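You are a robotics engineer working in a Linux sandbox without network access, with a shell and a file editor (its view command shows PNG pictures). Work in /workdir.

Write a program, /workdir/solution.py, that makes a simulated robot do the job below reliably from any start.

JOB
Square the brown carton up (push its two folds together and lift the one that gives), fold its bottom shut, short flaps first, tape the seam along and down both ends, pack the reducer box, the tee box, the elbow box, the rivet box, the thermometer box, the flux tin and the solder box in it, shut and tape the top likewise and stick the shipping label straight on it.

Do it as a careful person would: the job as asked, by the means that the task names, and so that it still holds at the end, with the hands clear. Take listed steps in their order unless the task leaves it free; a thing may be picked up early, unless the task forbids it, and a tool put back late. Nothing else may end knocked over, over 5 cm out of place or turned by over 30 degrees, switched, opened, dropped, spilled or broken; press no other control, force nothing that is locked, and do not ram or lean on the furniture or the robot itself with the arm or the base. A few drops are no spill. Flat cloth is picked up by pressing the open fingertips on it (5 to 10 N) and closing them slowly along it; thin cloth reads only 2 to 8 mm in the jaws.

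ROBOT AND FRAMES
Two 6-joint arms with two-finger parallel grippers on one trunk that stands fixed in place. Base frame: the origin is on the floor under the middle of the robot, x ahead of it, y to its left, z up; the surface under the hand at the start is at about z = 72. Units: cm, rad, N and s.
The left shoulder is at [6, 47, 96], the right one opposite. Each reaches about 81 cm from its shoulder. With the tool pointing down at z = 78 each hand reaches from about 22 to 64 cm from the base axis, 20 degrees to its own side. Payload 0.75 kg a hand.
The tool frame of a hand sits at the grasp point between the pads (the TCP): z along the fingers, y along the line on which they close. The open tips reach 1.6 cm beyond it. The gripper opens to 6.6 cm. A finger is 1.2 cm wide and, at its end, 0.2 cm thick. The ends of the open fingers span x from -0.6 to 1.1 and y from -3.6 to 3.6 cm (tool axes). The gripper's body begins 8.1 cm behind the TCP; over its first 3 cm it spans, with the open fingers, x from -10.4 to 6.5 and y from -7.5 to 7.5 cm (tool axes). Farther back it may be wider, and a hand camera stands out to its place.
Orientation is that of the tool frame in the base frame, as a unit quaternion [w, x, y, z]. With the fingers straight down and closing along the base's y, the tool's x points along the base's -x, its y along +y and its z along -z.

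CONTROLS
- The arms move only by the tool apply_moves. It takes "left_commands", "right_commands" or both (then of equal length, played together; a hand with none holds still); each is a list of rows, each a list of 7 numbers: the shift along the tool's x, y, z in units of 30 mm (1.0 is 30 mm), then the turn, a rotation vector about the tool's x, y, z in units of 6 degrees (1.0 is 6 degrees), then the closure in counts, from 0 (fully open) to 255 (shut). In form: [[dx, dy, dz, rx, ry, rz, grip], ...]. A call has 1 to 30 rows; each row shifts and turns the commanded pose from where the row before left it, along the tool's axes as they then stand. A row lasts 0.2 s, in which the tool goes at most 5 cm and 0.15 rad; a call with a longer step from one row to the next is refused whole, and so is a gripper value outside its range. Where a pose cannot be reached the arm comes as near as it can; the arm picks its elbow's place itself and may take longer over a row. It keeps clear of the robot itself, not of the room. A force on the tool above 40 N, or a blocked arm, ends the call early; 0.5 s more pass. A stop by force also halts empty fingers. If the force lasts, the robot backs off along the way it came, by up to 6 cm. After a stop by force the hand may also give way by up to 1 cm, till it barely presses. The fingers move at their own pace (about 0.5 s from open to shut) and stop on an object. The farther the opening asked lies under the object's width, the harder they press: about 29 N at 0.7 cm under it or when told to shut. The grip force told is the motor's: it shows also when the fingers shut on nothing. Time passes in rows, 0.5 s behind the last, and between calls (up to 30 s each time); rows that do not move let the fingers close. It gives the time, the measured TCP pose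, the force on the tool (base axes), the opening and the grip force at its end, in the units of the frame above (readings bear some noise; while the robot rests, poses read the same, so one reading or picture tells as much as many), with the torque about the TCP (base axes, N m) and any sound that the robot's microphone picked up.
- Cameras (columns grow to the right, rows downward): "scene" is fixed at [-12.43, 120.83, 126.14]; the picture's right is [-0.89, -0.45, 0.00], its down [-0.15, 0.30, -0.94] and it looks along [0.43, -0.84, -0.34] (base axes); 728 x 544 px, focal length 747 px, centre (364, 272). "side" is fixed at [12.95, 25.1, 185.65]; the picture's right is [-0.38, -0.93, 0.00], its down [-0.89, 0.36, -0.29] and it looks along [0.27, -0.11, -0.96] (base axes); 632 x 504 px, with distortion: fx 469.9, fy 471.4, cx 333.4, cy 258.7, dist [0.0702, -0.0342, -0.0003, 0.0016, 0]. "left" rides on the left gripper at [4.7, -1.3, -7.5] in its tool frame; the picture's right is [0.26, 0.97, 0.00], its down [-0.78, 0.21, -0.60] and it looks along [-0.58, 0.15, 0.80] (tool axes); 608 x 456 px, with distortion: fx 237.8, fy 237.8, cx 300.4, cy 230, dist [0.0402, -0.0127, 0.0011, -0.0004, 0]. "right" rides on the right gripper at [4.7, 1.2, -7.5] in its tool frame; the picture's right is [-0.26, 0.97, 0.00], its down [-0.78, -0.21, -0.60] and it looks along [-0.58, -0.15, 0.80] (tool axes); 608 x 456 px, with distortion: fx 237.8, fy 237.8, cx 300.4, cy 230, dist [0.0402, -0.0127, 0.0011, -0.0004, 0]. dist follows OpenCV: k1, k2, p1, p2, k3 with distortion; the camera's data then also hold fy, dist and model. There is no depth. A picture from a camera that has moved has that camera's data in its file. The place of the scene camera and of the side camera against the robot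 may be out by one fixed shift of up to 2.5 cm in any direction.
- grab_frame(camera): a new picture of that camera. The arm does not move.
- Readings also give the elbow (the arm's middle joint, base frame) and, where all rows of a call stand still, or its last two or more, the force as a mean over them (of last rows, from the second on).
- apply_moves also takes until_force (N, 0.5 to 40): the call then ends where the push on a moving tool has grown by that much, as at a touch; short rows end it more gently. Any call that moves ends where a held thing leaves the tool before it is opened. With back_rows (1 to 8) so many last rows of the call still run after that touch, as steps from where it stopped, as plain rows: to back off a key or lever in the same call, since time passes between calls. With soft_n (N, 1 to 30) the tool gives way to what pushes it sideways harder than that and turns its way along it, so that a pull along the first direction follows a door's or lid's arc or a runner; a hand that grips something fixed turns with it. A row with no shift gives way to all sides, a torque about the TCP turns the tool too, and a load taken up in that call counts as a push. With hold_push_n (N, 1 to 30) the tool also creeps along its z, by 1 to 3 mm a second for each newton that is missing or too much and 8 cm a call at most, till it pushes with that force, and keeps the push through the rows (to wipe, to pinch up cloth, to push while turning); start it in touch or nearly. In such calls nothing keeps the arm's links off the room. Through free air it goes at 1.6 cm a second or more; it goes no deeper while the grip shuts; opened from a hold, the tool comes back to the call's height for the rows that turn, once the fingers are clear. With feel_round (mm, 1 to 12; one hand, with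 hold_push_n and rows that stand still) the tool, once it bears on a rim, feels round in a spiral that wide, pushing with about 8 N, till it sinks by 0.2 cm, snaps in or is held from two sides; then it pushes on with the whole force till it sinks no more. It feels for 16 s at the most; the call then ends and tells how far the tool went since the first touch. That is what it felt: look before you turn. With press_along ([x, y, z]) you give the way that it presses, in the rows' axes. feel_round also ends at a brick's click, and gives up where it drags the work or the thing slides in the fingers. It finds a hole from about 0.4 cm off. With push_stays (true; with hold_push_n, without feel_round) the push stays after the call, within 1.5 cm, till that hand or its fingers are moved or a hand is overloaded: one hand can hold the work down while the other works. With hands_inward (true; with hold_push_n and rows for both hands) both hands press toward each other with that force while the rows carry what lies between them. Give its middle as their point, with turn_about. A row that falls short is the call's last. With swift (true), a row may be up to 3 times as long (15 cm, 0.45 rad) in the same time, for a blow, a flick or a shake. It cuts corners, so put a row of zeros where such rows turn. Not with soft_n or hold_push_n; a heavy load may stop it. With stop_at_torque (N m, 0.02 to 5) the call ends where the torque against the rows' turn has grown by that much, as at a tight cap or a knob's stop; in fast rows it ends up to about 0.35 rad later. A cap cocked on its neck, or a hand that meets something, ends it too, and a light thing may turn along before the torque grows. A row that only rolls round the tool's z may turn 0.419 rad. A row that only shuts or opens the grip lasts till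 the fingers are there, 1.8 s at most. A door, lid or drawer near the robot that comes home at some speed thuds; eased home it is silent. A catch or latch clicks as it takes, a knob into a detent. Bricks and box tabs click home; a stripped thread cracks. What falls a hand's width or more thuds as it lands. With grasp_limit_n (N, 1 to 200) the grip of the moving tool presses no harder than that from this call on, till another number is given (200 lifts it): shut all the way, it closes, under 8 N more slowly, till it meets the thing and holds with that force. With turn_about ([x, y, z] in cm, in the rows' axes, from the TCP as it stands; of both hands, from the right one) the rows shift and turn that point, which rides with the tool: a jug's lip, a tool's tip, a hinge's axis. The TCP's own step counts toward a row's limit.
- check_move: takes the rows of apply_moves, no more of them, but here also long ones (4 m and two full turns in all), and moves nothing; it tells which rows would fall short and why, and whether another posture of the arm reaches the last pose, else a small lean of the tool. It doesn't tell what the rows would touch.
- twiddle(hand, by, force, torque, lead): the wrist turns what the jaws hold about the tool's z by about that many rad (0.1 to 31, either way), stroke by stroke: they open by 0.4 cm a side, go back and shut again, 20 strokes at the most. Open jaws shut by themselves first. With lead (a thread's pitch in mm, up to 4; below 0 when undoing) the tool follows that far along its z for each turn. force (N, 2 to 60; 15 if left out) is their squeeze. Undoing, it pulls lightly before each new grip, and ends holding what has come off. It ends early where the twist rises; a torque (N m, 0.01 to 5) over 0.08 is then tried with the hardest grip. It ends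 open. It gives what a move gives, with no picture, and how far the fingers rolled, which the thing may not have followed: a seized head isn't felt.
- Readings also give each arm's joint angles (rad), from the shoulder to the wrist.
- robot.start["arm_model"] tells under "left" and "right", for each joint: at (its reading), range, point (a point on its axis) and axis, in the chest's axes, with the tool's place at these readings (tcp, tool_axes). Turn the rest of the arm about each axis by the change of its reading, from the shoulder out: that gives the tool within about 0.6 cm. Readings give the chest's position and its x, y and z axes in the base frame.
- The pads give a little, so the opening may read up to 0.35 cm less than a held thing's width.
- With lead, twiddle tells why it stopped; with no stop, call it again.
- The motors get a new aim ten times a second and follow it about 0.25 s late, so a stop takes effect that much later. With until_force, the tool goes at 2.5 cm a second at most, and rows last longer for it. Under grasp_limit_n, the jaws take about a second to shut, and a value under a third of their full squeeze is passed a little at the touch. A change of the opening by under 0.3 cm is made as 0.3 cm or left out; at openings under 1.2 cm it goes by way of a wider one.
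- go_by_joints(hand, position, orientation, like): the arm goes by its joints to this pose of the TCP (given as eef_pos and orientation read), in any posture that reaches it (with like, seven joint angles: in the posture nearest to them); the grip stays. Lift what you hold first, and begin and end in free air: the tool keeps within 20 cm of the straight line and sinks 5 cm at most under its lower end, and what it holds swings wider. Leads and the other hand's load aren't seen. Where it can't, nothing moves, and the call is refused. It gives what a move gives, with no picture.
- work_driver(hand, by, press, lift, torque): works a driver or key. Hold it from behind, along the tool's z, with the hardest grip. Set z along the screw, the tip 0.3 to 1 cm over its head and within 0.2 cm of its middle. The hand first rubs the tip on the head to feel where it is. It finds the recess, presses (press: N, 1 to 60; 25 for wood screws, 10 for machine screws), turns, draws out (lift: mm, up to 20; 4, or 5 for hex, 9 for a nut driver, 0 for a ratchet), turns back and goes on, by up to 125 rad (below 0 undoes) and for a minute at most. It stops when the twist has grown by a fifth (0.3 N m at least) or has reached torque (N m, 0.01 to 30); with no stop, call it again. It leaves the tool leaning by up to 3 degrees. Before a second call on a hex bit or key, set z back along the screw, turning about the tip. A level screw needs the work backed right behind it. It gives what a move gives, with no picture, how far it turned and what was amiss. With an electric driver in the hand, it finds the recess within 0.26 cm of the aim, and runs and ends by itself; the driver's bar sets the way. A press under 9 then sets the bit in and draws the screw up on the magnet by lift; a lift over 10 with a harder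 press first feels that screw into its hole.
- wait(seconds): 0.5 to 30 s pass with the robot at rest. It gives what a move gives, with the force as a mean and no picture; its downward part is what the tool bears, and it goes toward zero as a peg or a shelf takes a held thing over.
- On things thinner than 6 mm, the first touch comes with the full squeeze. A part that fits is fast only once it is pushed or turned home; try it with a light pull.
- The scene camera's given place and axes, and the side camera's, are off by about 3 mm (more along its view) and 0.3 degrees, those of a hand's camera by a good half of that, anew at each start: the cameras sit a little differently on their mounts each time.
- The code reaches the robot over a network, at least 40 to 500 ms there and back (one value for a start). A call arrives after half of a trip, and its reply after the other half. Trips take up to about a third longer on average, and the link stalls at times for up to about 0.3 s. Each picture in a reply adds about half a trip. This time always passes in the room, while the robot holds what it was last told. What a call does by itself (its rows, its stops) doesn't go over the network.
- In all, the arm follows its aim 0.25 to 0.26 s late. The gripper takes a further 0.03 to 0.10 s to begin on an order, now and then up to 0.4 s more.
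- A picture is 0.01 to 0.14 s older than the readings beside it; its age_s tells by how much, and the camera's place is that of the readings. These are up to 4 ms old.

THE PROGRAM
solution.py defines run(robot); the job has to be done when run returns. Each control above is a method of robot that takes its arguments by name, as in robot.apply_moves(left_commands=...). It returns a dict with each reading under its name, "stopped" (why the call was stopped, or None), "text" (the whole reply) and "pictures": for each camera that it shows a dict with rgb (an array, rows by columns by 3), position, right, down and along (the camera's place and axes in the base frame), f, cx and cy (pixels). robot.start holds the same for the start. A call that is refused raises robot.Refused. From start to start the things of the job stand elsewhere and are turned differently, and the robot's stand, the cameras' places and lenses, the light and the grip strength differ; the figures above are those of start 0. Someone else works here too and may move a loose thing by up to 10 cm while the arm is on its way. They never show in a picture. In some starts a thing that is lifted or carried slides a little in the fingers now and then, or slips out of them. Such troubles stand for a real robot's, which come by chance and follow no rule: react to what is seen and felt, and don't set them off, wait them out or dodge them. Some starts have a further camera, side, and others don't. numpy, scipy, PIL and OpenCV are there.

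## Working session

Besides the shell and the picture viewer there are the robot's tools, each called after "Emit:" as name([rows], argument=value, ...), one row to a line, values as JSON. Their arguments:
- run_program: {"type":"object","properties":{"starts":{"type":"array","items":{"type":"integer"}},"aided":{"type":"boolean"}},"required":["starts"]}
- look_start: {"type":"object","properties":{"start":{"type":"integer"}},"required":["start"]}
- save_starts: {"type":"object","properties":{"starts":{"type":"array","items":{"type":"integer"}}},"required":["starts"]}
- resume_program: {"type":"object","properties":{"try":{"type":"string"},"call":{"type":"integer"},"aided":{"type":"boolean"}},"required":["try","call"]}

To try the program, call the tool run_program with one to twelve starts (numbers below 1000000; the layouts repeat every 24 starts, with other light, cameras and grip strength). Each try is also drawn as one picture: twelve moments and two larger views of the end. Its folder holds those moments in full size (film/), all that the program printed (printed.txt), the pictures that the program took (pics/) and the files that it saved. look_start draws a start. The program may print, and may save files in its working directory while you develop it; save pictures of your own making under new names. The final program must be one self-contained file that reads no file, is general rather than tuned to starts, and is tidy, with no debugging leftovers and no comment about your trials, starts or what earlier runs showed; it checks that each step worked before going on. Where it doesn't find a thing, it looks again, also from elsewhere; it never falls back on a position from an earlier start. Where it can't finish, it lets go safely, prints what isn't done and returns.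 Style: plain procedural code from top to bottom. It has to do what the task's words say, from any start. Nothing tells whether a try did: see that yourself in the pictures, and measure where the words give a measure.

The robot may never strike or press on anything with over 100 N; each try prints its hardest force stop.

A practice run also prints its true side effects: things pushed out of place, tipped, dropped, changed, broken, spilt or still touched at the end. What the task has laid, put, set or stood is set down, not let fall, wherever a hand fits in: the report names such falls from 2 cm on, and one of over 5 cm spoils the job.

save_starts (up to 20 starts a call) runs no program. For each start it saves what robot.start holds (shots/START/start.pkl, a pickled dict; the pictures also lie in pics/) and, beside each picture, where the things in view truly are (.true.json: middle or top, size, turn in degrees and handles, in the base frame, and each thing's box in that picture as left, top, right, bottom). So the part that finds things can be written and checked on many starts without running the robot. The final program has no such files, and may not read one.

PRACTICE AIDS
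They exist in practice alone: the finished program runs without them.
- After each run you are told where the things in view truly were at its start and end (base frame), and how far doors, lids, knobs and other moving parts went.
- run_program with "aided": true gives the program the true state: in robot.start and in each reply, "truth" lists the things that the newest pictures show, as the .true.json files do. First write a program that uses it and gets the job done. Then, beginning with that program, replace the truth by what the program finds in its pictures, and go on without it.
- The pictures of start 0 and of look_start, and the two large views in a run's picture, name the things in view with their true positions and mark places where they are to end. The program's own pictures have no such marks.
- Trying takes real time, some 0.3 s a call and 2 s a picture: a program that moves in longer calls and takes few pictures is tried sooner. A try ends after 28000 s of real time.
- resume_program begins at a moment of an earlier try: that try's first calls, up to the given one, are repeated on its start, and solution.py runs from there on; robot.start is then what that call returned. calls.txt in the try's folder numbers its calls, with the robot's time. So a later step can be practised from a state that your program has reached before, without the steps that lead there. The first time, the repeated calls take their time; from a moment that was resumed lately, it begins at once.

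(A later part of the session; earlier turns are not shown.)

```bash
cd /workdir/dev/src; cat 00* 10* 20* 30* 2>/dev/null
```

```text
"""Squares up a flat carton, tapes its bottom, packs it, tapes its top and labels it.

Lengths are in cm, forces in N, joint angles in rad and all other angles in degrees.
"""
import itertools
import re
from collections import namedtuple
from types import SimpleNamespace

import cv2
import numpy as np
from scipy.spatial.transform import Rotation


class Trouble(Exception):
    """A step has not done what it should."""


S = SimpleNamespace()  # the robot and all that is known about it and the table
HANDS = ("left", "right")
TABLE = 72.0
X, Y, Z = np.eye(3)


def check(condition, complaint):
    if not condition:
        raise Trouble(complaint)


# ---------------------------------------------------------------- geometry

def vec(*values):
    return np.array(values, float)


def norm(v):
    return float(np.linalg.norm(v))


def unit(v):
    return np.asarray(v, float) / norm(v)


def cos(degrees):
    return np.cos(np.radians(degrees))


def sin(degrees):
    return np.sin(np.radians(degrees))


def wrap(degrees, period=360):
    return (degrees + period / 2) % period - period / 2


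def heading(azimuth):
    return vec(cos(azimuth), sin(azimuth), 0)


def azimuth_of(v):
    return float(np.degrees(np.arctan2(v[1], v[0])))


def rotation(rotvec):
    return Rotation.from_rotvec(rotvec).as_matrix()


def rotvec_of(R):
    return Rotation.from_matrix(R).as_rotvec()


def turn(axis, degrees):
    return rotation(np.radians(degrees) * axis)


def frame(z, y):
    """Axes with the given z, and with y as near as can be to the given y."""
    z = unit(z)
    y = unit(y - z * (y @ z))
    return np.column_stack([np.cross(y, z), y, z])


def grid(*axes):
    return np.stack(np.meshgrid(*axes, indexing="ij"), -1).reshape(-1, len(axes))


def span(reach, step):
    """Evenly spaced values from -reach to reach, with 0 among them."""
    count = int(round(reach / step))
    return step * np.arange(-count, count + 1)


def placed(points, pose):
    """Points of a thing that stands at pose = (x, y, yaw)."""
    return np.asarray(points, float) @ turn(Z, pose[2]).T + vec(pose[0], pose[1], 0)


def gap_to_block(points, low, high):
    """Distances of points from a block with these corners; negative inside it."""
    beyond = np.maximum(np.asarray(low) - points, points - np.asarray(high))
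    return np.linalg.norm(np.maximum(beyond, 0), axis=-1) + np.minimum(beyond.max(-1), 0)


def least_squares(residuals, x, middle, sigma, scale, rounds=3):
    """Robust Gauss-Newton fit of x, which beforehand is known to be middle +- sigma."""
    for _ in range(rounds):
        r = residuals(x)
        J = np.column_stack([(residuals(x + step) - r) * 1e3 for step in np.diag(sigma) * 1e-3])
        weighted = J.T / (1 + (r / scale) ** 2) / 4
        x = x - sigma * np.linalg.solve(weighted @ J + np.eye(len(x)), weighted @ r + (x - middle) / sigma)
    return x


# ---------------------------------------------------------------- the arms

SHOULDER = {"left": vec(6, 47, 96), "right": vec(6, -47, 96)}
MIRROR = {"left": -1, "right": 1}
UPPER_ARM, FOREARM, HAND_LENGTH = np.hypot(30, 5.955), 30.0, 19.97
ELBOW_BEND = np.arctan2(5.955, 30)
LOWEST = vec(-3.054, -1.815, 0.035, -3.054, -1.8326, -3.054)
HIGHEST = vec(3.054, 1.2217, 3.1067, 3.054, 2.199, 3.054)
GIVE = np.radians(vec(0.78, 0.2, 0.17, 2, 0.33, 2.5))  # how far the joints yield per N m
OPEN = 6.6


def about_z(angle):
    c, s = np.cos(angle), np.sin(angle)
    return np.array([[c, -s, 0], [s, c, 0], [0, 0, 1]])


def about_y(angle):
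    c, s = np.cos(angle), np.sin(angle)
    return np.array([[c, 0, s], [0, 1, 0], [-s, 0, c]])


def joints_in(reply, hand):
    return np.delete(np.array(reply[hand + "_joint angles"], float), 2)


def tool_pose(hand, q):
    m = MIRROR[hand]
    waist = about_z(m * q[0])
    forearm = waist @ about_y(q[1] + q[2])
    R = forearm @ about_z(m * q[3]) @ about_y(q[4]) @ about_z(m * q[5])
    elbow = SHOULDER[hand] + UPPER_ARM * (waist @ about_y(q[1] + ELBOW_BEND))[:, 2]
    return elbow + FOREARM * forearm[:, 2] + HAND_LENGTH * R[:, 2], R


def wrist_of(hand, p, R):
    """The middle of the wrist, from the shoulder."""
    return p - HAND_LENGTH * R[:, 2] - SHOULDER[hand]


def postures(hand, p, R):
    """The two sets of joint angles that bring the tool to a pose, or as near to it as the arm reaches."""
    m = MIRROR[hand]
    wrist = wrist_of(hand, p, R)
    d = min(norm(wrist), UPPER_ARM + FOREARM - 0.01)
    waist = np.arctan2(wrist[1], wrist[0])
    lean = np.arctan2(np.hypot(wrist[0], wrist[1]), wrist[2])
    upper = lean - np.arccos((UPPER_ARM ** 2 + d ** 2 - FOREARM ** 2) / (2 * UPPER_ARM * d))
    fore = lean + np.arccos((FOREARM ** 2 + d ** 2 - UPPER_ARM ** 2) / (2 * FOREARM * d))
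    M = (about_z(waist) @ about_y(fore)).T @ R
    return [vec(m * waist, upper - ELBOW_BEND, fore - upper + ELBOW_BEND,
                m * np.arctan2(s * M[1, 2], s * M[0, 2]), s * np.arccos(np.clip(M[2, 2], -1, 1)),
                m * np.arctan2(s * M[2, 1], -s * M[2, 0])) for s in (1, -1)]


def posture_near(hand, p, R, near):
    """The joint angles for a pose that follow on smoothly from those given."""
    choices = postures(hand, p, R)
    for q in choices:
        q[[3, 5]] += 2 * np.pi * np.round((near - q)[[3, 5]] / (2 * np.pi))
    return min(choices, key=lambda q: np.abs(q - near).sum())


def jacobian(hand, q):
    """Motion of the tool (m, rad) per rad of each joint."""
    p, R = tool_pose(hand, q)
    moved = [tool_pose(hand, q + step) for step in 1e-5 * np.eye(6)]
    return np.column_stack([np.r_[(p2 - p) / 100, rotvec_of(R2 @ R.T)] for p2, R2 in moved]) / 1e-5


DOWNWARD = np.diag([-1.0, 1, -1])
TO_JOINTS = {hand: np.linalg.inv(jacobian(hand, postures(hand, SHOULDER[hand] + vec(32, 0, -16), DOWNWARD)[0]))
             for hand in HANDS}


def joint_offsets(hand, error):
    """How far the joints are off their readings, from the tool's shift and turn in a middling pose."""
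    return TO_JOINTS[hand] @ error[6:]


# ---------------------------------------------------------------- poses to aim at

Aim = namedtuple("Aim", "p R opening push", defaults=(None, np.zeros(6)))  # push: force (N) and torque (N m)
NO_FORCE = np.zeros(3)


def leaning(azimuth, tilt, roll=0):
    """The tool leaning from straight down toward an azimuth; unrolled, its camera is on the trailing side."""
    return turn(Z, azimuth) @ turn(Y, -tilt) @ DOWNWARD @ turn(Z, roll)


def tips_at(point, R, opening=None, force=NO_FORCE):
    return Aim(point - 1.6 * R[:, 2], R, opening, np.r_[force, NO_FORCE])


def corner_at(point, R, opening=None, force=NO_FORCE):
    """Aims the fingertips' corners that lie away from the camera."""
    return tips_at(point + 0.6 * R[:, 0], R, opening, force)


def shifted(aim, shift):
    return Aim(aim.p + shift, aim.R, aim.opening)


def backed(aim, distance):
    return shifted(aim, -distance * aim.R[:, 2])


def measured(hand):
    return Aim(*tool_pose(hand, true_joints(hand)))


def aimed(hand):
    arm = S.arm[hand]
    return Aim(*tool_pose(hand, arm.q), arm.opening, arm.push)


def true_joints(hand):
    return joints_in(S.reply, hand) + joint_offsets(hand, S.errors[hand])


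def opening_of(hand):
    return S.reply[hand + "_opening"]


# ---------------------------------------------------------------- keeping clear

HAND_PARTS = {hand: [((-2.5, -7.5, -10.7), (2.5, 7.5, -8.1)), ((-2.8, -3, -22), (2.8, 3, -10.5)),
                     ((-10.8, -2.4, -13.8), (-2.5, 2.4, -10.2)),
                     ((4.2, 1.25 * m - 1.2, -9.4), (6.6, 1.25 * m + 1.2, -6.8))] for hand, m in MIRROR.items()}


def block_points(low, high):
    """Points along the edges of a block."""
    axes = [np.linspace(a, b, int((b - a) / 2) + 2) for a, b in zip(low, high)]
    points = grid(*axes)
    return points[((points == low) | (points == high)).sum(1) >= 2]


BODY_POINTS = {hand: np.vstack([block_points(*part) for part in parts]) for hand, parts in HAND_PARTS.items()}


def finger_points(opening):
    a, b, outer, s = grid([-1, 1], [-1, 1], [0, 1], [0, 1, 2, 3, 4, 5, 6, 8]).T
    stout = np.minimum(s, 6)
    return np.column_stack([a * (0.6 + 0.36 * stout), b * (opening / 2 + outer * (0.2 + 0.4 * stout)), 1.6 - s])


def hand_points(hand, opening, load=None):
    """Points on a hand and on the blocks that it carries, in the tool's axes."""
    load = S.arm[hand].load if load is None else load
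    return np.vstack([finger_points(opening), BODY_POINTS[hand]] + [block_points(*part) for part in load])


def hand_blocks(hand, aim):
    wide = S.arm[hand].opening / 2
    fingers = [((-1.4, -wide - 1, -1.5), (1.4, wide + 1, 1.6)), ((-2.6, -wide - 2.4, -8), (2.6, wide + 2.4, -1.5))]
    return [(aim.p, aim.R, low, high) for low, high in HAND_PARTS[hand] + fingers + S.arm[hand].load]


def gaps(points, blocks):
    """The distance of each point from the nearest block, given as origin, axes and two corners."""
    return np.min([gap_to_block((points - origin) @ R, low, high) for origin, R, low, high in blocks], 0)


def room(points, aims, blocks):
    """The least distance from the blocks of points that ride with the tool, at each of these poses."""
    return gaps(np.array([aim[0] + points @ aim[1].T for aim in aims]), blocks).min(1)


# ---------------------------------------------------------------- moving

Row = namedtuple("Row", "q opening push")


def adopt(hand):
    """Takes the pose in which the arm stands as the commanded one, as the robot does after a stop."""
    arm = S.arm[hand]
    arm.q, arm.sent = true_joints(hand), tool_pose(hand, joints_in(S.reply, hand))
    arm.push, arm.way, arm.bias = np.zeros((3, 6))


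def as_read(hand, q):
    return np.clip(q - joint_offsets(hand, S.errors[hand]) - S.arm[hand].bias, LOWEST + 0.004, HIGHEST - 0.004)


def command(hand, row):
    """The robot's row for these joint angles, led by what friction, weight and the push take away."""
    arm = S.arm[hand]
    arm.way = np.clip(arm.way + (row.q - arm.q) / 0.002, -1, 1)
    arm.q, arm.opening, arm.push = row
    weight = norm(wrist_of(hand, *tool_pose(hand, row.q))[:2]) / 9.5
    lead = np.radians(vec(0.12, 0.15 + 0.09 * weight, 0.47, 0.2, 0.25, 0.12) * arm.way - vec(0, 0.1 * weight, 0, 0, 0, 0))
    if row.push.any():
        lead += GIVE * (jacobian(hand, row.q).T @ row.push)
    (p0, R0), (p, R) = arm.sent, tool_pose(hand, as_read(hand, row.q + lead))
    shift, spin = (p - p0) @ R0, rotvec_of(R0.T @ R)
    shift *= 4.95 / max(norm(shift), 4.95)
    spin *= 0.149 / max(norm(spin), 0.149)
    arm.sent = p0 + R0 @ shift, R0 @ rotation(spin)
    return [*map(float, shift / 3), *map(float, np.degrees(spin) / 6), float(np.clip(255 * (1 - row.opening / OPEN), 0, 255))]


def play(rows, free=False):
    """Plays each hand's rows. Where they end in free air, the arm's error there is learnt."""
    count = max(map(len, rows.values()))
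    audit(rows)  #D
    for first in range(0, count, 30):
        commands = {hand + "_commands": [command(hand, own[min(i, len(own) - 1)]) for i in range(first, min(first + 30, count))]
                    for hand, own in rows.items()}
        S.reply = S.robot.apply_moves(**commands)
        S.heard += re.findall(r"\w+", S.reply["text"].partition("heard:")[2].partition("\n")[0])
        report(rows)  #D
        for hand in HANDS:
            if S.reply["stopped"] or (hand in rows and hand + " hand out of reach" in S.reply["text"]):
                adopt(hand)
        check(not S.reply["stopped"], S.reply["stopped"])
    for hand in rows if free else ():
        S.arm[hand].bias += np.clip(true_joints(hand) - S.arm[hand].q, -0.03, 0.03) * vec(0.6, 0.6, 0.6, 0.2, 0.6, 0.2)


def straight_rows(hand, q, start, aim, count):
    spin = rotvec_of(start.R.T @ aim.R)
    rows = []
    for share in np.arange(1, count + 1) / count:
        q = posture_near(hand, start.p + share * (aim.p - start.p), start.R @ rotation(share * spin), q)
        rows.append(Row(q, start.opening if aim.opening is None else aim.opening, start.push + share * (aim.push - start.push)))
    return rows


def rows_needed(start, aim, step, spin=0.125):
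    steps = norm(aim.p - start.p) / step, norm(rotvec_of(start.R.T @ aim.R)) / spin, norm(aim.push - start.push) / 3
    return int(max(steps) + 0.999) or 1


def move(step=4.0, spin=0.125, rest=0, free=False, **ways):
    """Moves one hand or both, in step, along straight lines through their lists of aims."""
    ways = {hand: way if isinstance(way, list) else [way] for hand, way in ways.items()}
    rows = {hand: [Row(S.arm[hand].q, S.arm[hand].opening, S.arm[hand].push)] for hand in ways}
    for i in range(max(map(len, ways.values()))):
        legs = {hand: (Aim(*tool_pose(hand, rows[hand][-1].q), *rows[hand][-1][1:]), way[min(i, len(way) - 1)])
                for hand, way in ways.items()}
        count = max(rows_needed(*leg, step, spin) for leg in legs.values())
        for hand, leg in legs.items():
            rows[hand] += straight_rows(hand, rows[hand][-1].q, *leg, count)
    play({hand: own[1:] + own[-1:] * rest for hand, own in rows.items()}, free)


def set_fingers(hand, opening):
    arm = S.arm[hand]
    play({hand: [Row(arm.q, opening, arm.push)] * 4})


def settle(*hands):
    """Brings hands in free air closer to their aims."""
    for _ in range(2):
        astray = [hand for hand in hands if norm(measured(hand).p - aimed(hand).p) > 0.2]
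        for hand in astray:
            lag = S.arm[hand].q - true_joints(hand)
            S.arm[hand].way = np.where(np.abs(lag) > 0.002, np.sign(lag), S.arm[hand].way)
        if astray:
            play({hand: [Row(S.arm[hand].q, S.arm[hand].opening, S.arm[hand].push)] * 2 for hand in astray}, True)


def joint_paths(hand, aims):
    """For both postures of the wrist: the room (rad) to joint limits, stretched elbow and wrist, and the path."""
    paths = []
    for q in postures(hand, aims[0].p, aims[0].R):
        path = [q]
        for start, aim in zip(aims, aims[1:]):
            path += [row.q for row in straight_rows(hand, path[-1], start, aim, rows_needed(start, aim, 5, 0.25))]
        read = np.array(path) - joint_offsets(hand, S.errors[hand])
        margins = read - LOWEST, HIGHEST - read, read[:, 2] - ELBOW_BEND, np.abs(read[:, 4])
        paths.append((min(margin.min() for margin in margins), np.array(path)))
    return paths


def effort(hand, q):
    """How much it takes to get to these joint angles."""
    return np.abs(q - S.arm[hand].q).sum() + 3 * (q[4] * S.arm[hand].q[4] < 0)


def posture_for(hand, aims):
    """Joint angles for the first of the aims from which the arm can follow the others."""
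    margin, path = max(joint_paths(hand, aims), key=lambda choice: min(choice[0], 0.25) - 0.005 * effort(hand, choice[1][0]))
    if margin < 0.12: note("   MARGIN", hand, round(margin, 2), path[0], path.min(0), path.max(0))  #D
    return path[0]


def ease(hand, aims):
    """How much room (rad), up to what is ample, the joints have along these aims."""
    return min(0.4, max(margin for margin, _ in joint_paths(hand, aims)))


def joint_rows(hand, start, goal):
    poses = [Aim(*tool_pose(hand, q)) for q in np.linspace(start, goal, 11)]
    speed = max(max(norm(b.p - a.p) / 4.2, norm(rotvec_of(a.R.T @ b.R)) / 0.13) for a, b in zip(poses, poses[1:]))
    return list(np.linspace(start, goal, int(max(10 * speed, np.abs(goal - start).max() / 0.16)) + 2)[1:])


def detour(hand, q, shift):
    """Joint angles along a straight line from q."""
    start = Aim(*tool_pose(hand, q))
    return [q] + [row.q for row in straight_rows(hand, q, start, shifted(start, shift), int(norm(shift) / 4) + 1)]


def clear_route(hand, goal, opening):
    """A way out, across and in to these joint angles that keeps the hand clear of everything."""
    other = HANDS[hand == "left"]
    blocks = obstacles() + hand_blocks(other, aimed(other))
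    points = hand_points(hand, max(opening, S.arm[hand].opening))
    aside = -MIRROR[hand] * Y
    shifts = [0 * Z, 6 * Z, 12 * Z, 6 * Z + 10 * aside, 19 * Z, 14 * Z + 18 * aside]
    wanted = min(3.0, room(points, [tool_pose(hand, q) for q in (S.arm[hand].q, goal)], blocks).min() - 0.2)
    best = (-np.inf,)
    for out, back in sorted(itertools.product(shifts, shifts), key=lambda pair: norm(pair[0]) + norm(pair[1])):
        leaving, coming = detour(hand, S.arm[hand].q, out), detour(hand, goal, back)[::-1]
        between = joint_rows(hand, leaving[-1], coming[0])
        if min(np.min(np.array(leaving + coming) - LOWEST), np.min(HIGHEST - np.array(leaving + coming))) < -0.1:
            continue
        ends = room(points, [tool_pose(hand, q) for q in leaving + coming], blocks).min() - wanted
        middle = room(points, [tool_pose(hand, q) for q in between], blocks)
        share = np.linspace(0, 1, len(middle))
        score = min(ends, (middle - np.minimum(3.0, wanted + 1.0 * len(middle) * np.minimum(share, 1 - share))).min())
        if score > best[0]:
            best = (score, leaving[1:] if out.any() else [], between, coming[1:] if back.any() else [])
        if score >= 0:
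            break
    if best[0] < 0: note("   ROUTE", hand, round(best[0], 1), round(wanted, 1))  #D
    check(best[0] > -3, f"the {hand} hand finds no clear way")
    return best[1:]


def flip_wrist(hand, q):
    """Goes by joints to the wrist's other posture, which rows cannot reach."""
    arm = S.arm[hand]
    read = as_read(hand, q)
    p, R = tool_pose(hand, read)
    S.reply = S.robot.go_by_joints(hand=hand, position=p.tolist(), like=np.insert(read, 2, 0).tolist(),
                                   orientation=np.roll(Rotation.from_matrix(R).as_quat(), 1).tolist())
    arm.q, arm.sent = q, (p, R)
    report([hand])  #D
    if S.reply["stopped"]:
        adopt(hand)
    check(not S.reply["stopped"], S.reply["stopped"])


def travel(hand, *aims, goal=None):
    """Takes a hand through free air to the first aim, in a posture that also suits the later ones."""
    goal = posture_for(hand, aims) if goal is None else goal
    opening = S.arm[hand].opening if aims[0].opening is None else aims[0].opening
    leaving, between, coming = clear_route(hand, goal, opening)
    rows = [Row(q, S.arm[hand].opening, aims[0].push) for q in leaving]
    if goal[4] * S.arm[hand].q[4] < 0:
        if rows:
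            play({hand: rows})
        flip_wrist(hand, between[-1])
        rows, between = [], between[-1:]
    play({hand: rows + [Row(q, opening, aims[0].push) for q in between + coming]}, True)
```

```bash
cd /workdir/dev/src; cat 60* 70* 95*
```

```text
# ---------------------------------------------------------------- what stands where

DISC = ((5.35, 2.2), (4.2, 4.2), (2.2, 5.35))
GUN_PARTS = [(ROLL - vec(a, b, 2.9), ROLL + vec(a, b, 2.7)) for a, b in DISC] + [
    (HANDLE - vec(6.15, 1.1, 1.7), HANDLE + vec(6.15, 1.1, 1.7)), (vec(10, -6.3, -2.9), vec(15.4, -2.5, 2.7))]
LOOKOUTS = [((38, -14, 106), (42, -14), 0), ((28, -32, 102), (44, -18), 20), ((48, -22, 99), (43, -8), 60),
            ((33, -16, 97), (45, -30), -55), ((50, -38, 104), (43, -20), -90), ((42, -44, 100), (46, -40), 10)]


def parts_of(name):
    """The blocks, in its own axes, that stand for a thing on the table."""
    if name == "tape gun":
        return [(low + GUN_LIES * Z, high + GUN_LIES * Z) for low, high in GUN_PARTS]
    if name == "label feeder":
        return [((-1.8, -6, TABLE), (8.6, 6, LABEL_LIES)), ((-5.7, -3.8, LABEL_LIES - 0.2), (0, 3.8, LABEL_LIES))]
    length, width, height = ITEMS[name][1:] if name in ITEMS else FLAT_THINGS[name] + (0,)
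    return [((-length / 2, -width / 2, TABLE), (length / 2, width / 2, BOARD + height))]


def blocks_of(names):
    return [(vec(*S.things[name][:2], 0), turn(Z, S.things[name][2]), low, high)
            for name in names if name in S.things for low, high in parts_of(name)]


def carton_blocks(pose, flaps):
    blocks = []
    for o, u, v in carton_faces(S.stance, flaps):
        axes = turn(Z, pose[2]) @ np.column_stack([unit(u), unit(v), unit(np.cross(u, v))])
        blocks.append((placed(o, pose), axes, (0, 0, -0.2), (norm(u), norm(v), 0.2)))
    return blocks


def surroundings(without=()):
    """Blocks for the table, the robot, what stands at the back of the table, and the loose things."""
    back = max([59.0] + [pose[0] + 5 for name, pose in S.things.items() if name in ITEMS])
    fixed = [((0, -90, 0), (99, 90, TABLE)), ((-40, -65, 0), (17, 65, 83)), ((back, -25, 0), (99, 10, 77)),
             ((back + 4, -8, 0), (99, 75, 85)), ((back + 9, -8, 0), (99, 75, 98))]
    return [(0 * Z, np.eye(3), *block) for block in fixed] + blocks_of(set(S.things) - set(without))


def obstacles():
    return surroundings() + (carton_blocks(S.carton, S.flaps) if S.stance else [])


def lookout(hand, place, target, swing):
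    """A pose from which a hand's camera sees a place on the table; all three are given for the right hand."""
    mirror = vec(1, MIRROR[hand], 1)
    p = mirror * place
    return Aim(p, frame(mirror * vec(*target, TABLE) - p - 7.5 * Z, heading(90 + swing * MIRROR[hand])) @ turn(Y, 12))


def park(hand):
    """Takes a hand up and aside, out of the way and out of the overview."""
    travel(hand, Aim(vec(30, -42 * MIRROR[hand], 103), leaning(20 * MIRROR[hand], 10)))


def overview():
    return [look(S.overview)]


def survey():
    """Looks at the table from several places, which calibrates arms and cameras, and finds the things."""
    hand_views = []
    for place, target, swing in LOOKOUTS:
        goals = {hand: postures(hand, *lookout(hand, place, target, swing)[:2])[0] for hand in HANDS}
        play({hand: [Row(q, OPEN, np.zeros(6)) for q in joint_rows(hand, S.arm[hand].q, goals[hand])] for hand in HANDS})
        hand_views += [look(hand) for hand in HANDS]
    views = overview()
    S.things = calibrate(views, hand_views)
    for hand in HANDS:
        S.arm[hand].q = true_joints(hand)
    board = S.things["tape board"]
    gun = find_gun(views, board, 22)
    label = find_label(views, vec(*board[:2], board[2] + 90), 20, LABEL_LIES)
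    check(gun is not None and label is not None, "the tape gun or the label is not to be seen")
    S.things.update({"tape gun": gun, "label feeder": label})
    for name in ITEMS:
        pose = find_item(name, views + hand_views[-2:-1], S.things["order board"], 19)
        if pose is not None:
            S.things[name] = pose
    compare_things()  #D


def see_flat_things():
    """Finds the flat carton and the boards anew."""
    views = overview()
    things = np.array(list(find_flat_things(views).values()))
    for window in (8, 5, 4):
        misfit = match_outlines(views[0], things, window)
        things = least_squares(lambda x: misfit(None, x.reshape(3, 3)), things.ravel(), things.ravel(),
                               np.tile([3, 3, 5], 3), window / 4).reshape(3, 3)
    S.things["carton"] = things[0]
    compare_things()  #D


def see_carton(*flaps):
    """Finds the carton anew; each flap is given by its angle or by the range in which it may be."""
    flaps = flaps or S.flaps
    pose, angles, share = fit_carton(overview(), S.stance, S.carton, flaps)
    compare_carton(pose, angles, share)  #D
    check(share > 0.25, "the carton is not where it should be")
    S.carton, S.flaps = pose, angles


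def footprint_gap(pose, length, width):
    """The distance from the boards of a rectangle on the table."""
    outline = block_points((-length / 2, -width / 2, TABLE + 0.5), (length / 2, width / 2, TABLE + 0.6))
    return gaps(placed(outline, pose), blocks_of(["order board", "tape board"])).min()


def free_spot(x, y, azimuth):
    """The place nearest to x, y at which the carton stands well clear of the boards."""
    def cost(pose):
        return norm((pose - (x, y, azimuth)) * vec(1.5, 1, 0)) + 4 * max(0, 2.5 - footprint_gap(pose, 25, 18))
    return min(grid(x + span(2, 1), y + span(10, 0.5), [azimuth]), key=cost)

# ---------------------------------------------------------------- squaring the carton up

FLAT_HEIGHT, LANDING = 1.3, -0.6


def at_left_fold(pose, line, inward, height, tilt=23, force=NO_FORCE):
    """The left hand's aim at the flat carton's left fold, on a line along it; the force is in the carton's axes."""
    return corner_at(placed((inward - 20.5, line, TABLE + height), pose), leaning(pose[2], tilt), 0, turn(Z, pose[2]) @ force)


def at_right_fold(pose, line, inward, height, force=NO_FORCE):
    """The open right hand with one fingertip hooked over the right fold, and the other at a height over the carton."""
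    R = turn(X, 14) @ turn(Z, -35) @ leaning(180, 0, 90)
    hook = vec(21.05 - inward, line + 0.3, TABLE + height - 0.8)
    return tips_at(placed(hook + OPEN / 2 * R[:, 1], pose), turn(Z, pose[2]) @ R, OPEN, turn(Z, pose[2]) @ force)


def waist_lever(poses, line):
    """The longer of the levers with which a push between the folds works on the arms' first joints."""
    across = np.column_stack([-sin(poses[:, 2]), cos(poses[:, 2])])
    return np.max([((poses[:, :2] - shoulder[:2]) * across).sum(1) + line for shoulder in SHOULDER.values()], 0)


def squaring_costs(poses, line):
    """How badly the flat carton lies at each pose for the hands to come down beside its folds."""
    blocks = blocks_of(set(S.things) - {"carton"})
    frames = [(vec(x, y, 0), turn(Z, yaw)) for x, y, yaw in poses]
    outline = block_points((-20.5, -13.6, TABLE + 0.5), (20.5, 13.6, TABLE + 0.6))[::2]
    costs = 3 * np.maximum(0.8 - room(outline, frames, blocks), 0) ** 2
    for hand, aim in zip(HANDS, (at_left_fold(0 * Z, line, LANDING, 0.45), at_right_fold(0 * Z, line, LANDING, FLAT_HEIGHT))):
        points = aim.p + hand_points(hand, aim.opening) @ aim.R.T
        free = room(points[points[:, 2] < TABLE + 9], frames, blocks)
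        costs += 0.6 * np.maximum(1.4 - free, 0) ** 2 + 4 * np.maximum(0.4 - free, 0) ** 2
    x, y, yaw = poses.T
    cramped = np.maximum(39 + 0.2 * (yaw + 90) - x, 0) + 0.5 * np.maximum(y - 8, 0)
    return costs + 0.6 * cramped + 0.15 * np.maximum(waist_lever(poses, line) - 33, 0) + 0.02 * np.abs(x - 41)


def plan_squaring():
    """The best pose for the flat carton, whether it has to be moved there, and the line to push along."""
    pose = S.things["carton"]
    poses = np.vstack([pose, grid(np.arange(39, 48), pose[1] + span(8, 0.5), -90 + span(8, 4))])
    lines = (-4.0, -3.0, -1.5)
    costs = np.array([squaring_costs(poses, line) + 0.02 * line for line in lines])
    best = poses[costs.min(0).argmin()]
    note("   squaring", pose, costs[:, 0], "best", best, costs.min().round(2))  #D
    return best, costs[:, 0].min() > costs.min() + 0.6, lines[costs[:, 0].argmin()]


def drag_flat_carton(goal):
    """Slides the flat carton to a pose under the fingertips of both hands."""
    start = S.things["carton"]

    def press(hand, share, height, force=0):
        points = [placed((15 * MIRROR[hand], 0, TABLE + 1 + 0.3 * MIRROR[hand] + height), start + s * (goal - start))
                  for s in (share, 0, 1)]
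        way = (points[2] - points[1]) / (norm(points[2] - points[1]) + 1) * (0 < share)
        return tips_at(points[0], leaning(40 * MIRROR[hand], 10), 0, force * (0.4 * way - Z))

    for hand in HANDS:
        travel(hand, press(hand, 0, 8), press(hand, 0, 0), press(hand, 1, 0))
    move(free=True, **{hand: press(hand, 0, 2.5) for hand in HANDS})
    move(step=1, **{hand: [press(hand, 0, 0)] + [press(hand, share, 0, 6) for share in (0, 0.02, 0.5, 1)]
                    + [press(hand, 1, 0.5), press(hand, 1, 6)] for hand in HANDS})


def place_flat_carton():
    """Brings the flat carton to where there is room, and the hands over its folds. Returns the line to push along."""
    goal, must_move, line = plan_squaring()
    drift = np.zeros(3)
    for drags in range(4):
        if must_move:
            drag_flat_carton(goal - drift)
        pose = goal if must_move else S.things["carton"]
        travel("left", at_left_fold(pose, line, LANDING, 8), at_left_fold(pose, line, 7, 1.5, 44))
        travel("right", at_right_fold(pose, line, LANDING, 10), at_right_fold(pose, line, 10, 17))
        see_flat_things()
        drift += np.clip(0.5 * (S.things["carton"] - pose), -0.8, 0.8) * must_move
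        goal, must_move, line = plan_squaring()
        if not must_move:
            break
    return line


def square_up():
    """Pushes the two folds together and lifts the right one, till the carton lies as a square tube."""
    line = place_flat_carton()
    pose = S.things["carton"]
    squeeze = min(28, 950 / waist_lever(pose[None], line)[0])

    def lower(inward, height, force=0):
        return dict(left=at_left_fold(pose, line, inward, 0.47 + height, force=-force * Z),
                    right=at_right_fold(pose, line, inward, FLAT_HEIGHT + height, -force * Z))

    def lift(*stages):
        ways = {"left": [], "right": []}
        for angle, force, down in stages:
            shortening = 17 * (1 - cos(angle))
            slide = min(7, 0.9 * shortening)
            ways["left"].append(at_left_fold(pose, line, slide, np.interp(angle, (35, 80), (0.47, 1.5)) + high["left"],
                                             np.interp(angle, (35, 80), (23, 44)), force * X - Z * (angle < 30)))
            ways["right"].append(at_right_fold(pose, line, shortening - slide, 0.7 + 17 * sin(angle) + high["right"],
                                               -force * X - down * Z))
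        move(step=0.8, **ways)
        overshoot = (measured("left").p - aimed("left").p - measured("right").p + aimed("right").p) @ heading(pose[2])
        note("   overshoot", stages[-1], round(overshoot, 1)); peek("side"); note("   tilt", DEV.T["brown carton"]["tilt"])  #D
        check(overshoot < 2.5, "a finger has slipped off the carton's fold")
        check(overshoot > -1.3, "the carton does not give")

    move(free=True, **lower(LANDING, 5))
    move(free=True, **lower(LANDING, 2))
    settle(*HANDS)
    move(step=0.6, **lower(LANDING, 0, 2))
    move(step=0.3, **lower(0.2, 0, 2))
    high = {hand: np.clip(measured(hand).p[2] - aimed(hand).p[2], -0.6, 0.3) for hand in HANDS}
    note("   felt", high)  #D
    lift((2, 6, 1), (2, 12, 0))
    lift((2, 14, 0), (8, 14, -2))  #D
    for force in (17, 20, 23):  #D
        lift((8, force, -1))  #D
    lift((8, squeeze, -1), (12, squeeze, 0), (22, 18, 3))
    lift((35, 10, 4), (50, 7, 4))
    lift((65, 5, 5), (80, 4, 7), (90, 3, 12))
    S.stance, S.flaps, S.carton = LYING, [0, 0, 0, 0], vec(*placed((-1.6, 0, 0), pose)[:2], pose[2] + 180)
    del S.things["carton"]
    move(step=1.5, left=[shifted(aimed("left"), out * heading(S.carton[2]) + up * Z) for out, up in ((0.5, 1.5), (2, 10))])
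    move(right=aimed("right")._replace(push=np.r_[4 * heading(S.carton[2]) - 23 * Z, NO_FORCE]))
    see_carton()


def on_carton(aim, pose=None):
    """An aim, given in the axes of the carton from the middle of its upper face, in the base frame."""
    pose = S.carton if pose is None else pose
    top = S.stance.height + (HALF_WIDTH + CARD if S.stance.tilt else HALF_HEIGHT)
    axes = turn(Z, pose[2])
    return Aim(placed(aim.p + top * Z, pose), axes @ aim.R, aim.opening, (aim.push.reshape(2, 3) @ axes.T).ravel())


def crease_force(angle, radius, torque, rest=0):
    """The force that holds a flap at an angle, at a radius from its crease."""
    yielding = (rest + 4.9) / 0.573
    return torque / radius * np.clip((angle - rest) / (yielding - rest), 0, 1) * np.interp(angle, (90, 120), (1, 0.6))


def lock_square():
    """Folds one short flap into the tube, which keeps it from springing flat again."""
    def fold(angle, away=0):
        inward = -X * cos(angle) - Y * sin(angle)
        point = vec(12.35, 4.7, -7.7) + 6 * (Y * cos(angle) - X * sin(angle)) - away * inward
        return on_carton(tips_at(point, leaning(-180 + 0.38 * angle, 75), 0, inward * crease_force(angle, 6, 27) * (away == 0)))

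    travel("left", fold(-10, 2), fold(0), fold(105))
    move(step=1, left=[fold(angle) for angle in (0, 15, 30, 45, 60, 75, 90, 105)])
    reach = norm(measured("left").p - aimed("left").p)
    note("   lock lag", round(reach, 1)); peek("side")  #D
    move(step=1.5, left=[fold(angle, 0.3) for angle in (85, 65, 45, 25)] + [fold(0, 1), fold(-10, 4)])
    peek("side")  #D
    move(step=1.5, right=[shifted(aimed("right"), 0.5 * Z - heading(S.carton[2])), shifted(aimed("right"), 6 * Z - 2 * heading(S.carton[2]))])
    peek("side")  #D
    S.flaps = [55, 0, 0, 0]


# ---------------------------------------------------------------- turning the carton

def tip_over(stance, goal, grips):
    """Squeezes the end walls at these points and tips the carton a quarter turn away from the robot."""
    corners = np.array([o + a * u + b * v for o, u, v in carton_faces(S.stance, S.flaps) for a in (0, 1) for b in (0, 1)])
    corners -= S.stance.height * Z

    slants = {}

    def hold(hand, middle, axes, out=0, force=0, slant=None):
        to_wall, forward = slant or slants[hand]
        inward, pointing = MIRROR[hand] * X, -Y * sin(forward) - Z * cos(forward)
        R = frame(sin(to_wall) * inward + cos(to_wall) * pointing, np.cross(inward, pointing))
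        point = vec(0, *grips[hand]) - (HALF_LENGTH + CARD + out) * inward
        return corner_at(middle + axes @ point, axes @ R, 3, force * axes @ inward)

    def whole_way(hand, slant=None):
        return [hold(hand, *standing(7), 3.5, slant=slant)] + [hold(hand, *step, slant=slant) for step in path_from(S.carton)]

    def path_from(start):
        half = (start + goal) / 2
        path = [(vec(*start[:2], S.stance.height + 1.2), turn(Z, start[2]))]
        for angle in range(0, 91, 15):
            height = TABLE + 1.2 - (corners @ turn(X, angle).T)[:, 2].min()
            path.append((vec(*(half + (goal - half) * angle / 90)[:2], height), turn(Z, goal[2]) @ turn(X, angle)))
        return path + [(vec(*goal[:2], stance.height - 0.1), path[-1][1])]

    def standing(up=0):
        return vec(*S.carton[:2], S.stance.height + up), turn(Z, S.carton[2])

    for hand in HANDS:
        slants[hand] = max(itertools.product((50, 43, 57, 36), (45, 35, 55, 25)),
                           key=lambda slant: ease(hand, whole_way(hand, slant)) - 0.003 * norm(vec(*slant) - (50, 45)))
        note("   slant", hand, slants[hand], round(ease(hand, whole_way(hand)), 2))  #D
        travel(hand, *whole_way(hand))
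    see_carton()
    path = path_from(S.carton)
    move(free=True, **{hand: hold(hand, *standing(), 2) for hand in HANDS})
    move(step=0.7, **{hand: [hold(hand, *standing(), 0.5), hold(hand, *standing(), 0, 10)] for hand in HANDS})
    note("   squeeze", (measured("left").p - measured("right").p - aimed("left").p + aimed("right").p) @ heading(S.carton[2]))  #D
    move(step=2, spin=0.1, **{hand: [hold(hand, *step, 0, 10) for step in path] for hand in HANDS})
    note("   squeeze", (measured("left").p - measured("right").p - aimed("left").p + aimed("right").p) @ heading(goal[2]))  #D
    middle, axes = path[-1]
    move(step=1, **{hand: hold(hand, middle, axes, 2.5) for hand in HANDS})
    move(**{hand: hold(hand, middle + 9 * Z, axes, 4) for hand in HANDS})
    S.stance, S.carton = stance, goal


def stand_up():
    tip_over(BOTTOM_UP, free_spot(39, -1, 90), {"left": (2, -1), "right": (2, 1)})
    see_carton((40, 68), 0, 0, 0)


# ---------------------------------------------------------------- folding the flaps

def on_flap(out, angle, radius, away):
    """A point off the outer face of the flap on the side `out`, and that face's normal."""
    normal = out * cos(angle) + Z * sin(angle)
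    hinge = out * vec(HALF_LENGTH, HALF_WIDTH, 0)
    return hinge + radius * (Z * cos(angle) - out * sin(angle)) + (CARD + away) * normal, normal


def at_short_flap(hand, angle, away=0, rest=0):
    """Shut fingertips on the short flap at that hand's end."""
    radius = np.interp(angle, (-10, 0, 40, 60, 120), (7, 6.5, 7, 6.6, 5.2))
    point, normal = on_flap(-MIRROR[hand] * X, angle, radius, away + 0.15)
    tilt = np.interp(angle, (0, 60, 130), (32, 22, 10))
    R = leaning(180, tilt, -90) if hand == "left" else leaning(0, tilt)
    return on_carton(tips_at(point - CARD * Z, R, 0, -normal * crease_force(angle, radius, 27, rest) * (away == 0)))


def astride_edge(point, outward, height, away=0, force=0):
    """The open left hand with one fingertip outside a wall, and the other on the flap that folds from it."""
    R = leaning(azimuth_of(outward) + 180, 15, -90)
    middle = point + (away - OPEN / 2 * cos(15)) * outward + (height - OPEN / 2 * sin(15)) * Z
    return on_carton(tips_at(middle, R, OPEN, -force * Z))


def astride_left_end(height, away=0, force=0):
    return astride_edge(vec(HALF_LENGTH + CARD, 1.5, 0), X, height, away, force)


def astride_far_side(height, away=0, force=0):
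    return astride_edge(vec(1, -HALF_WIDTH - CARD, 0), -Y, height, away, force)


def pinching_far_flap(angle, radius, opening, inward=0, force=0, x=-7):
    """The right hand's fingers on both faces of the far flap."""
    fold = turn(-X, angle)
    R = fold @ leaning(0, np.interp(radius, (4.5, 10), (15, 30)))
    return on_carton(tips_at(vec(x, -HALF_WIDTH, 0) + fold @ vec(0, inward - CARD / 2, radius), R, opening, -force * Z))


def pressing_far_flap(angle, away=0):
    point, normal = on_flap(-Y, angle, 7, away + 0.35)
    return on_carton(tips_at(point + 6.5 * X, leaning(180, 25, -90), 0, -normal * crease_force(angle, 7, 38) * (away == 0)))


def pinching_near_flap(height, opening, outward=0, force=0, pose=None):
    return on_carton(tips_at(vec(-7, HALF_WIDTH + CARD / 2 + outward, height), leaning(0, 20), opening, -force * Z), pose)


def pressing_near_flap(angle, away=0, force=0):
    point, normal = on_flap(Y, angle, 6.7, away)
    R = leaning(-90, np.interp(angle, (0, 90), (35, 25)))
    return on_carton(corner_at(point, R, 0, -normal * (force + crease_force(angle, 6.7, 38)) * (away == 0)))


def fold_short_flaps():
    """Folds both short flaps; the left hand stays on its flap and holds the carton."""
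    fresh = S.flaps[0] < 30
    travel("right", backed(at_short_flap("right", -10, 1), 4), at_short_flap("right", 112),
           pinching_far_flap(0, 10, 4), pinching_far_flap(50, 0, 4))
    later = astride_left_end(8, 0.8), astride_left_end(0), pressing_far_flap(45), pressing_far_flap(90)
    if fresh:
        travel("left", backed(at_short_flap("left", -10, 1), 4), at_short_flap("left", 112), *later)
    else:
        travel("left", *later)
    see_carton()
    angles = [0, 20, 40, 60, 80, 100, 118]
    move(step=2, free=True, right=at_short_flap("right", -10, 1), left=at_short_flap("left", -10, 1) if fresh else astride_left_end(5, 0.8))
    if fresh:
        move(step=1, left=[at_short_flap("left", a) for a in angles], right=[at_short_flap("right", a) for a in angles[:4]])
        move(step=2, left=[at_short_flap("left", 85, rest=62), at_short_flap("left", 58, 0.5), at_short_flap("left", 58, 3),
                           astride_left_end(8, 0.8), astride_left_end(5, 0.8)])
    move(step=1, left=[astride_left_end(2, 0.6, 2), astride_left_end(-0.3, 0.4, 5), astride_left_end(-0.3, 0, 5)])
    move(step=1, right=[at_short_flap("right", a) for a in angles[4 * fresh:]])
    S.flaps[:2] = 90, 90
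    peek("side")  #D
    move(step=2.5, right=[at_short_flap("right", 85, rest=62), at_short_flap("right", 58, 0.5), at_short_flap("right", 58, 4),
                          on_carton(tips_at(vec(-7, -3, 10.5), leaning(0, 30), 5)), pinching_far_flap(0, 10.5, 5)])
    see_carton(90, (30, 78), *S.flaps[2:])


def fold_far_flap():
    """Folds the far long flap over the short ones; the left hand stays on it."""
    splay = 8 * sin(S.flaps[2])
    move(step=2.5, free=True, right=[pinching_far_flap(0, 10.5, 5, 0.4 + 0.7 * splay), pinching_far_flap(0, 7, 5, 0.4 + 0.7 * splay),
                                     pinching_far_flap(0, 4, 4, 0.4)])
    settle("right")
    move(step=1, right=pinching_far_flap(0, -0.2, 2.6, 0.4, 4))
    move(rest=3, right=pinching_far_flap(0, -0.2, 0, force=4))
    move(step=0.5, spin=0.08, right=[pinching_far_flap(angle, -0.2, 0, force=3) for angle in (20, 40, 51)])
    S.flaps[:3] = 90, 90, 48
    peek("side")  #D
    move(step=2, free=True, left=[astride_left_end(2, 0.8), astride_left_end(9, 0.8), pressing_far_flap(46, 3), pressing_far_flap(46, 0.8)])
    move(step=0.6, left=pressing_far_flap(53))
    move(rest=2, right=pinching_far_flap(50, 0.3, 1.4))
    out = [pinching_far_flap(50, radius, 1.4, x=x) for radius, x in ((3, -8), (4.2, -11), (4.5, -17))]
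    move(step=1.5, right=out + [shifted(out[-1], 8 * Z - 2 * heading(S.carton[2]))])
    move(step=0.8, left=[pressing_far_flap(angle) for angle in (65, 78, 93)])
    S.flaps[2] = 88


def turn_for_taping():
    """Takes the carton by its near flap and turns it so that the tape gun can run along the seam."""
    goal = free_spot(39, 2, 150)
    splay = -8 * sin(S.flaps[3])
    travel("right", pinching_near_flap(11, 5, 0.7 * splay), pinching_near_flap(3, 5), pinching_near_flap(3, 5, pose=goal))
    see_carton()
    move(free=True, right=[pinching_near_flap(10, 5, 0.7 * splay), pinching_near_flap(3, 5, 0.5 * splay)])
    move(rest=3, right=pinching_near_flap(3, 0))
    move(step=1.5, left=[pressing_far_flap(70, 0.2), pressing_far_flap(50, 0.2), pressing_far_flap(40, 3)])
    move(left=shifted(aimed("left"), vec(0, 14, 6)))
    move(step=1.5, spin=0.09, right=[pinching_near_flap(3.2, 0, pose=pose) for pose in np.linspace(S.carton, goal, 6)[1:]]
         + [pinching_near_flap(3, 0, force=3, pose=goal)])
    S.carton, S.flaps[:3] = goal, (85, 85, 46)
    travel("left", astride_far_side(9, 0.8), astride_far_side(0))
    see_carton(85, 85, (30, 62), S.flaps[3] / 2)


def fold_near_flap():
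    """Folds the near long flap while the left hand holds the far one and the carton."""
    move(step=1.2, left=[astride_far_side(8, 0.8), astride_far_side(5, 0.8, 2), astride_far_side(0.2, 0.5, 8), astride_far_side(0.1, 0, 8)])
    S.flaps[2] = 88
    start = S.flaps[3] * 2 - 8
    move(rest=2, right=Aim(*aimed("right")[:2], 4))
    move(right=backed(aimed("right"), 8))
    travel("right", backed(pressing_near_flap(start, 1), 4), pressing_near_flap(90))
    move(free=True, right=pressing_near_flap(start, 1))
    move(step=1, right=[pressing_near_flap(angle) for angle in (start + 10, 20, 40, 60, 75)] + [pressing_near_flap(92, force=3)])
    peek("side")  #D
    move(step=2, right=[pressing_near_flap(60, 0.3), pressing_near_flap(40, 2), backed(pressing_near_flap(30, 4), 12)],
         left=[astride_far_side(3, 0.8), astride_far_side(8, 0.8), shifted(astride_far_side(8, 0.8), vec(-5, 12, 3))])
    see_carton(85, 85, (30, 62), (30, 62))

# ---------------------------------------------------------------- the job

STEPS = [("look over the table", survey), ("square the carton up", square_up), ("lock it square", lock_square),
         ("stand it on its top", stand_up), ("fold the short bottom flaps", fold_short_flaps),
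         ("fold the far bottom flap", fold_far_flap), ("turn the carton", turn_for_taping),
         ("fold the near bottom flap", fold_near_flap)]


def begin(robot):
    S.robot, S.reply, S.heard = robot, robot.start, []
    S.overview = "side" if "side" in robot.start["pictures"] else "scene"
    S.errors = {"left": np.zeros(12), "right": np.zeros(12), S.overview: np.zeros(6)}
    S.things, S.stance = {}, None
    S.arm = {hand: SimpleNamespace(opening=OPEN, load=[]) for hand in HANDS}
    for hand in HANDS:
        adopt(hand)


def run(robot):
    robot = Spy(robot)  #D
    begin(robot)
    for number, (words, step) in enumerate(STEPS):
        if not checkpoint(number, words): continue  #D
        try:
            step()
        except (Trouble, robot.Refused) as trouble:
            note("TROUBLE", words, trouble); peek("side", "scene")  #D
            print(f"Could not {words}: {trouble}")
            return
    checkpoint(len(STEPS), "end")  #D
```

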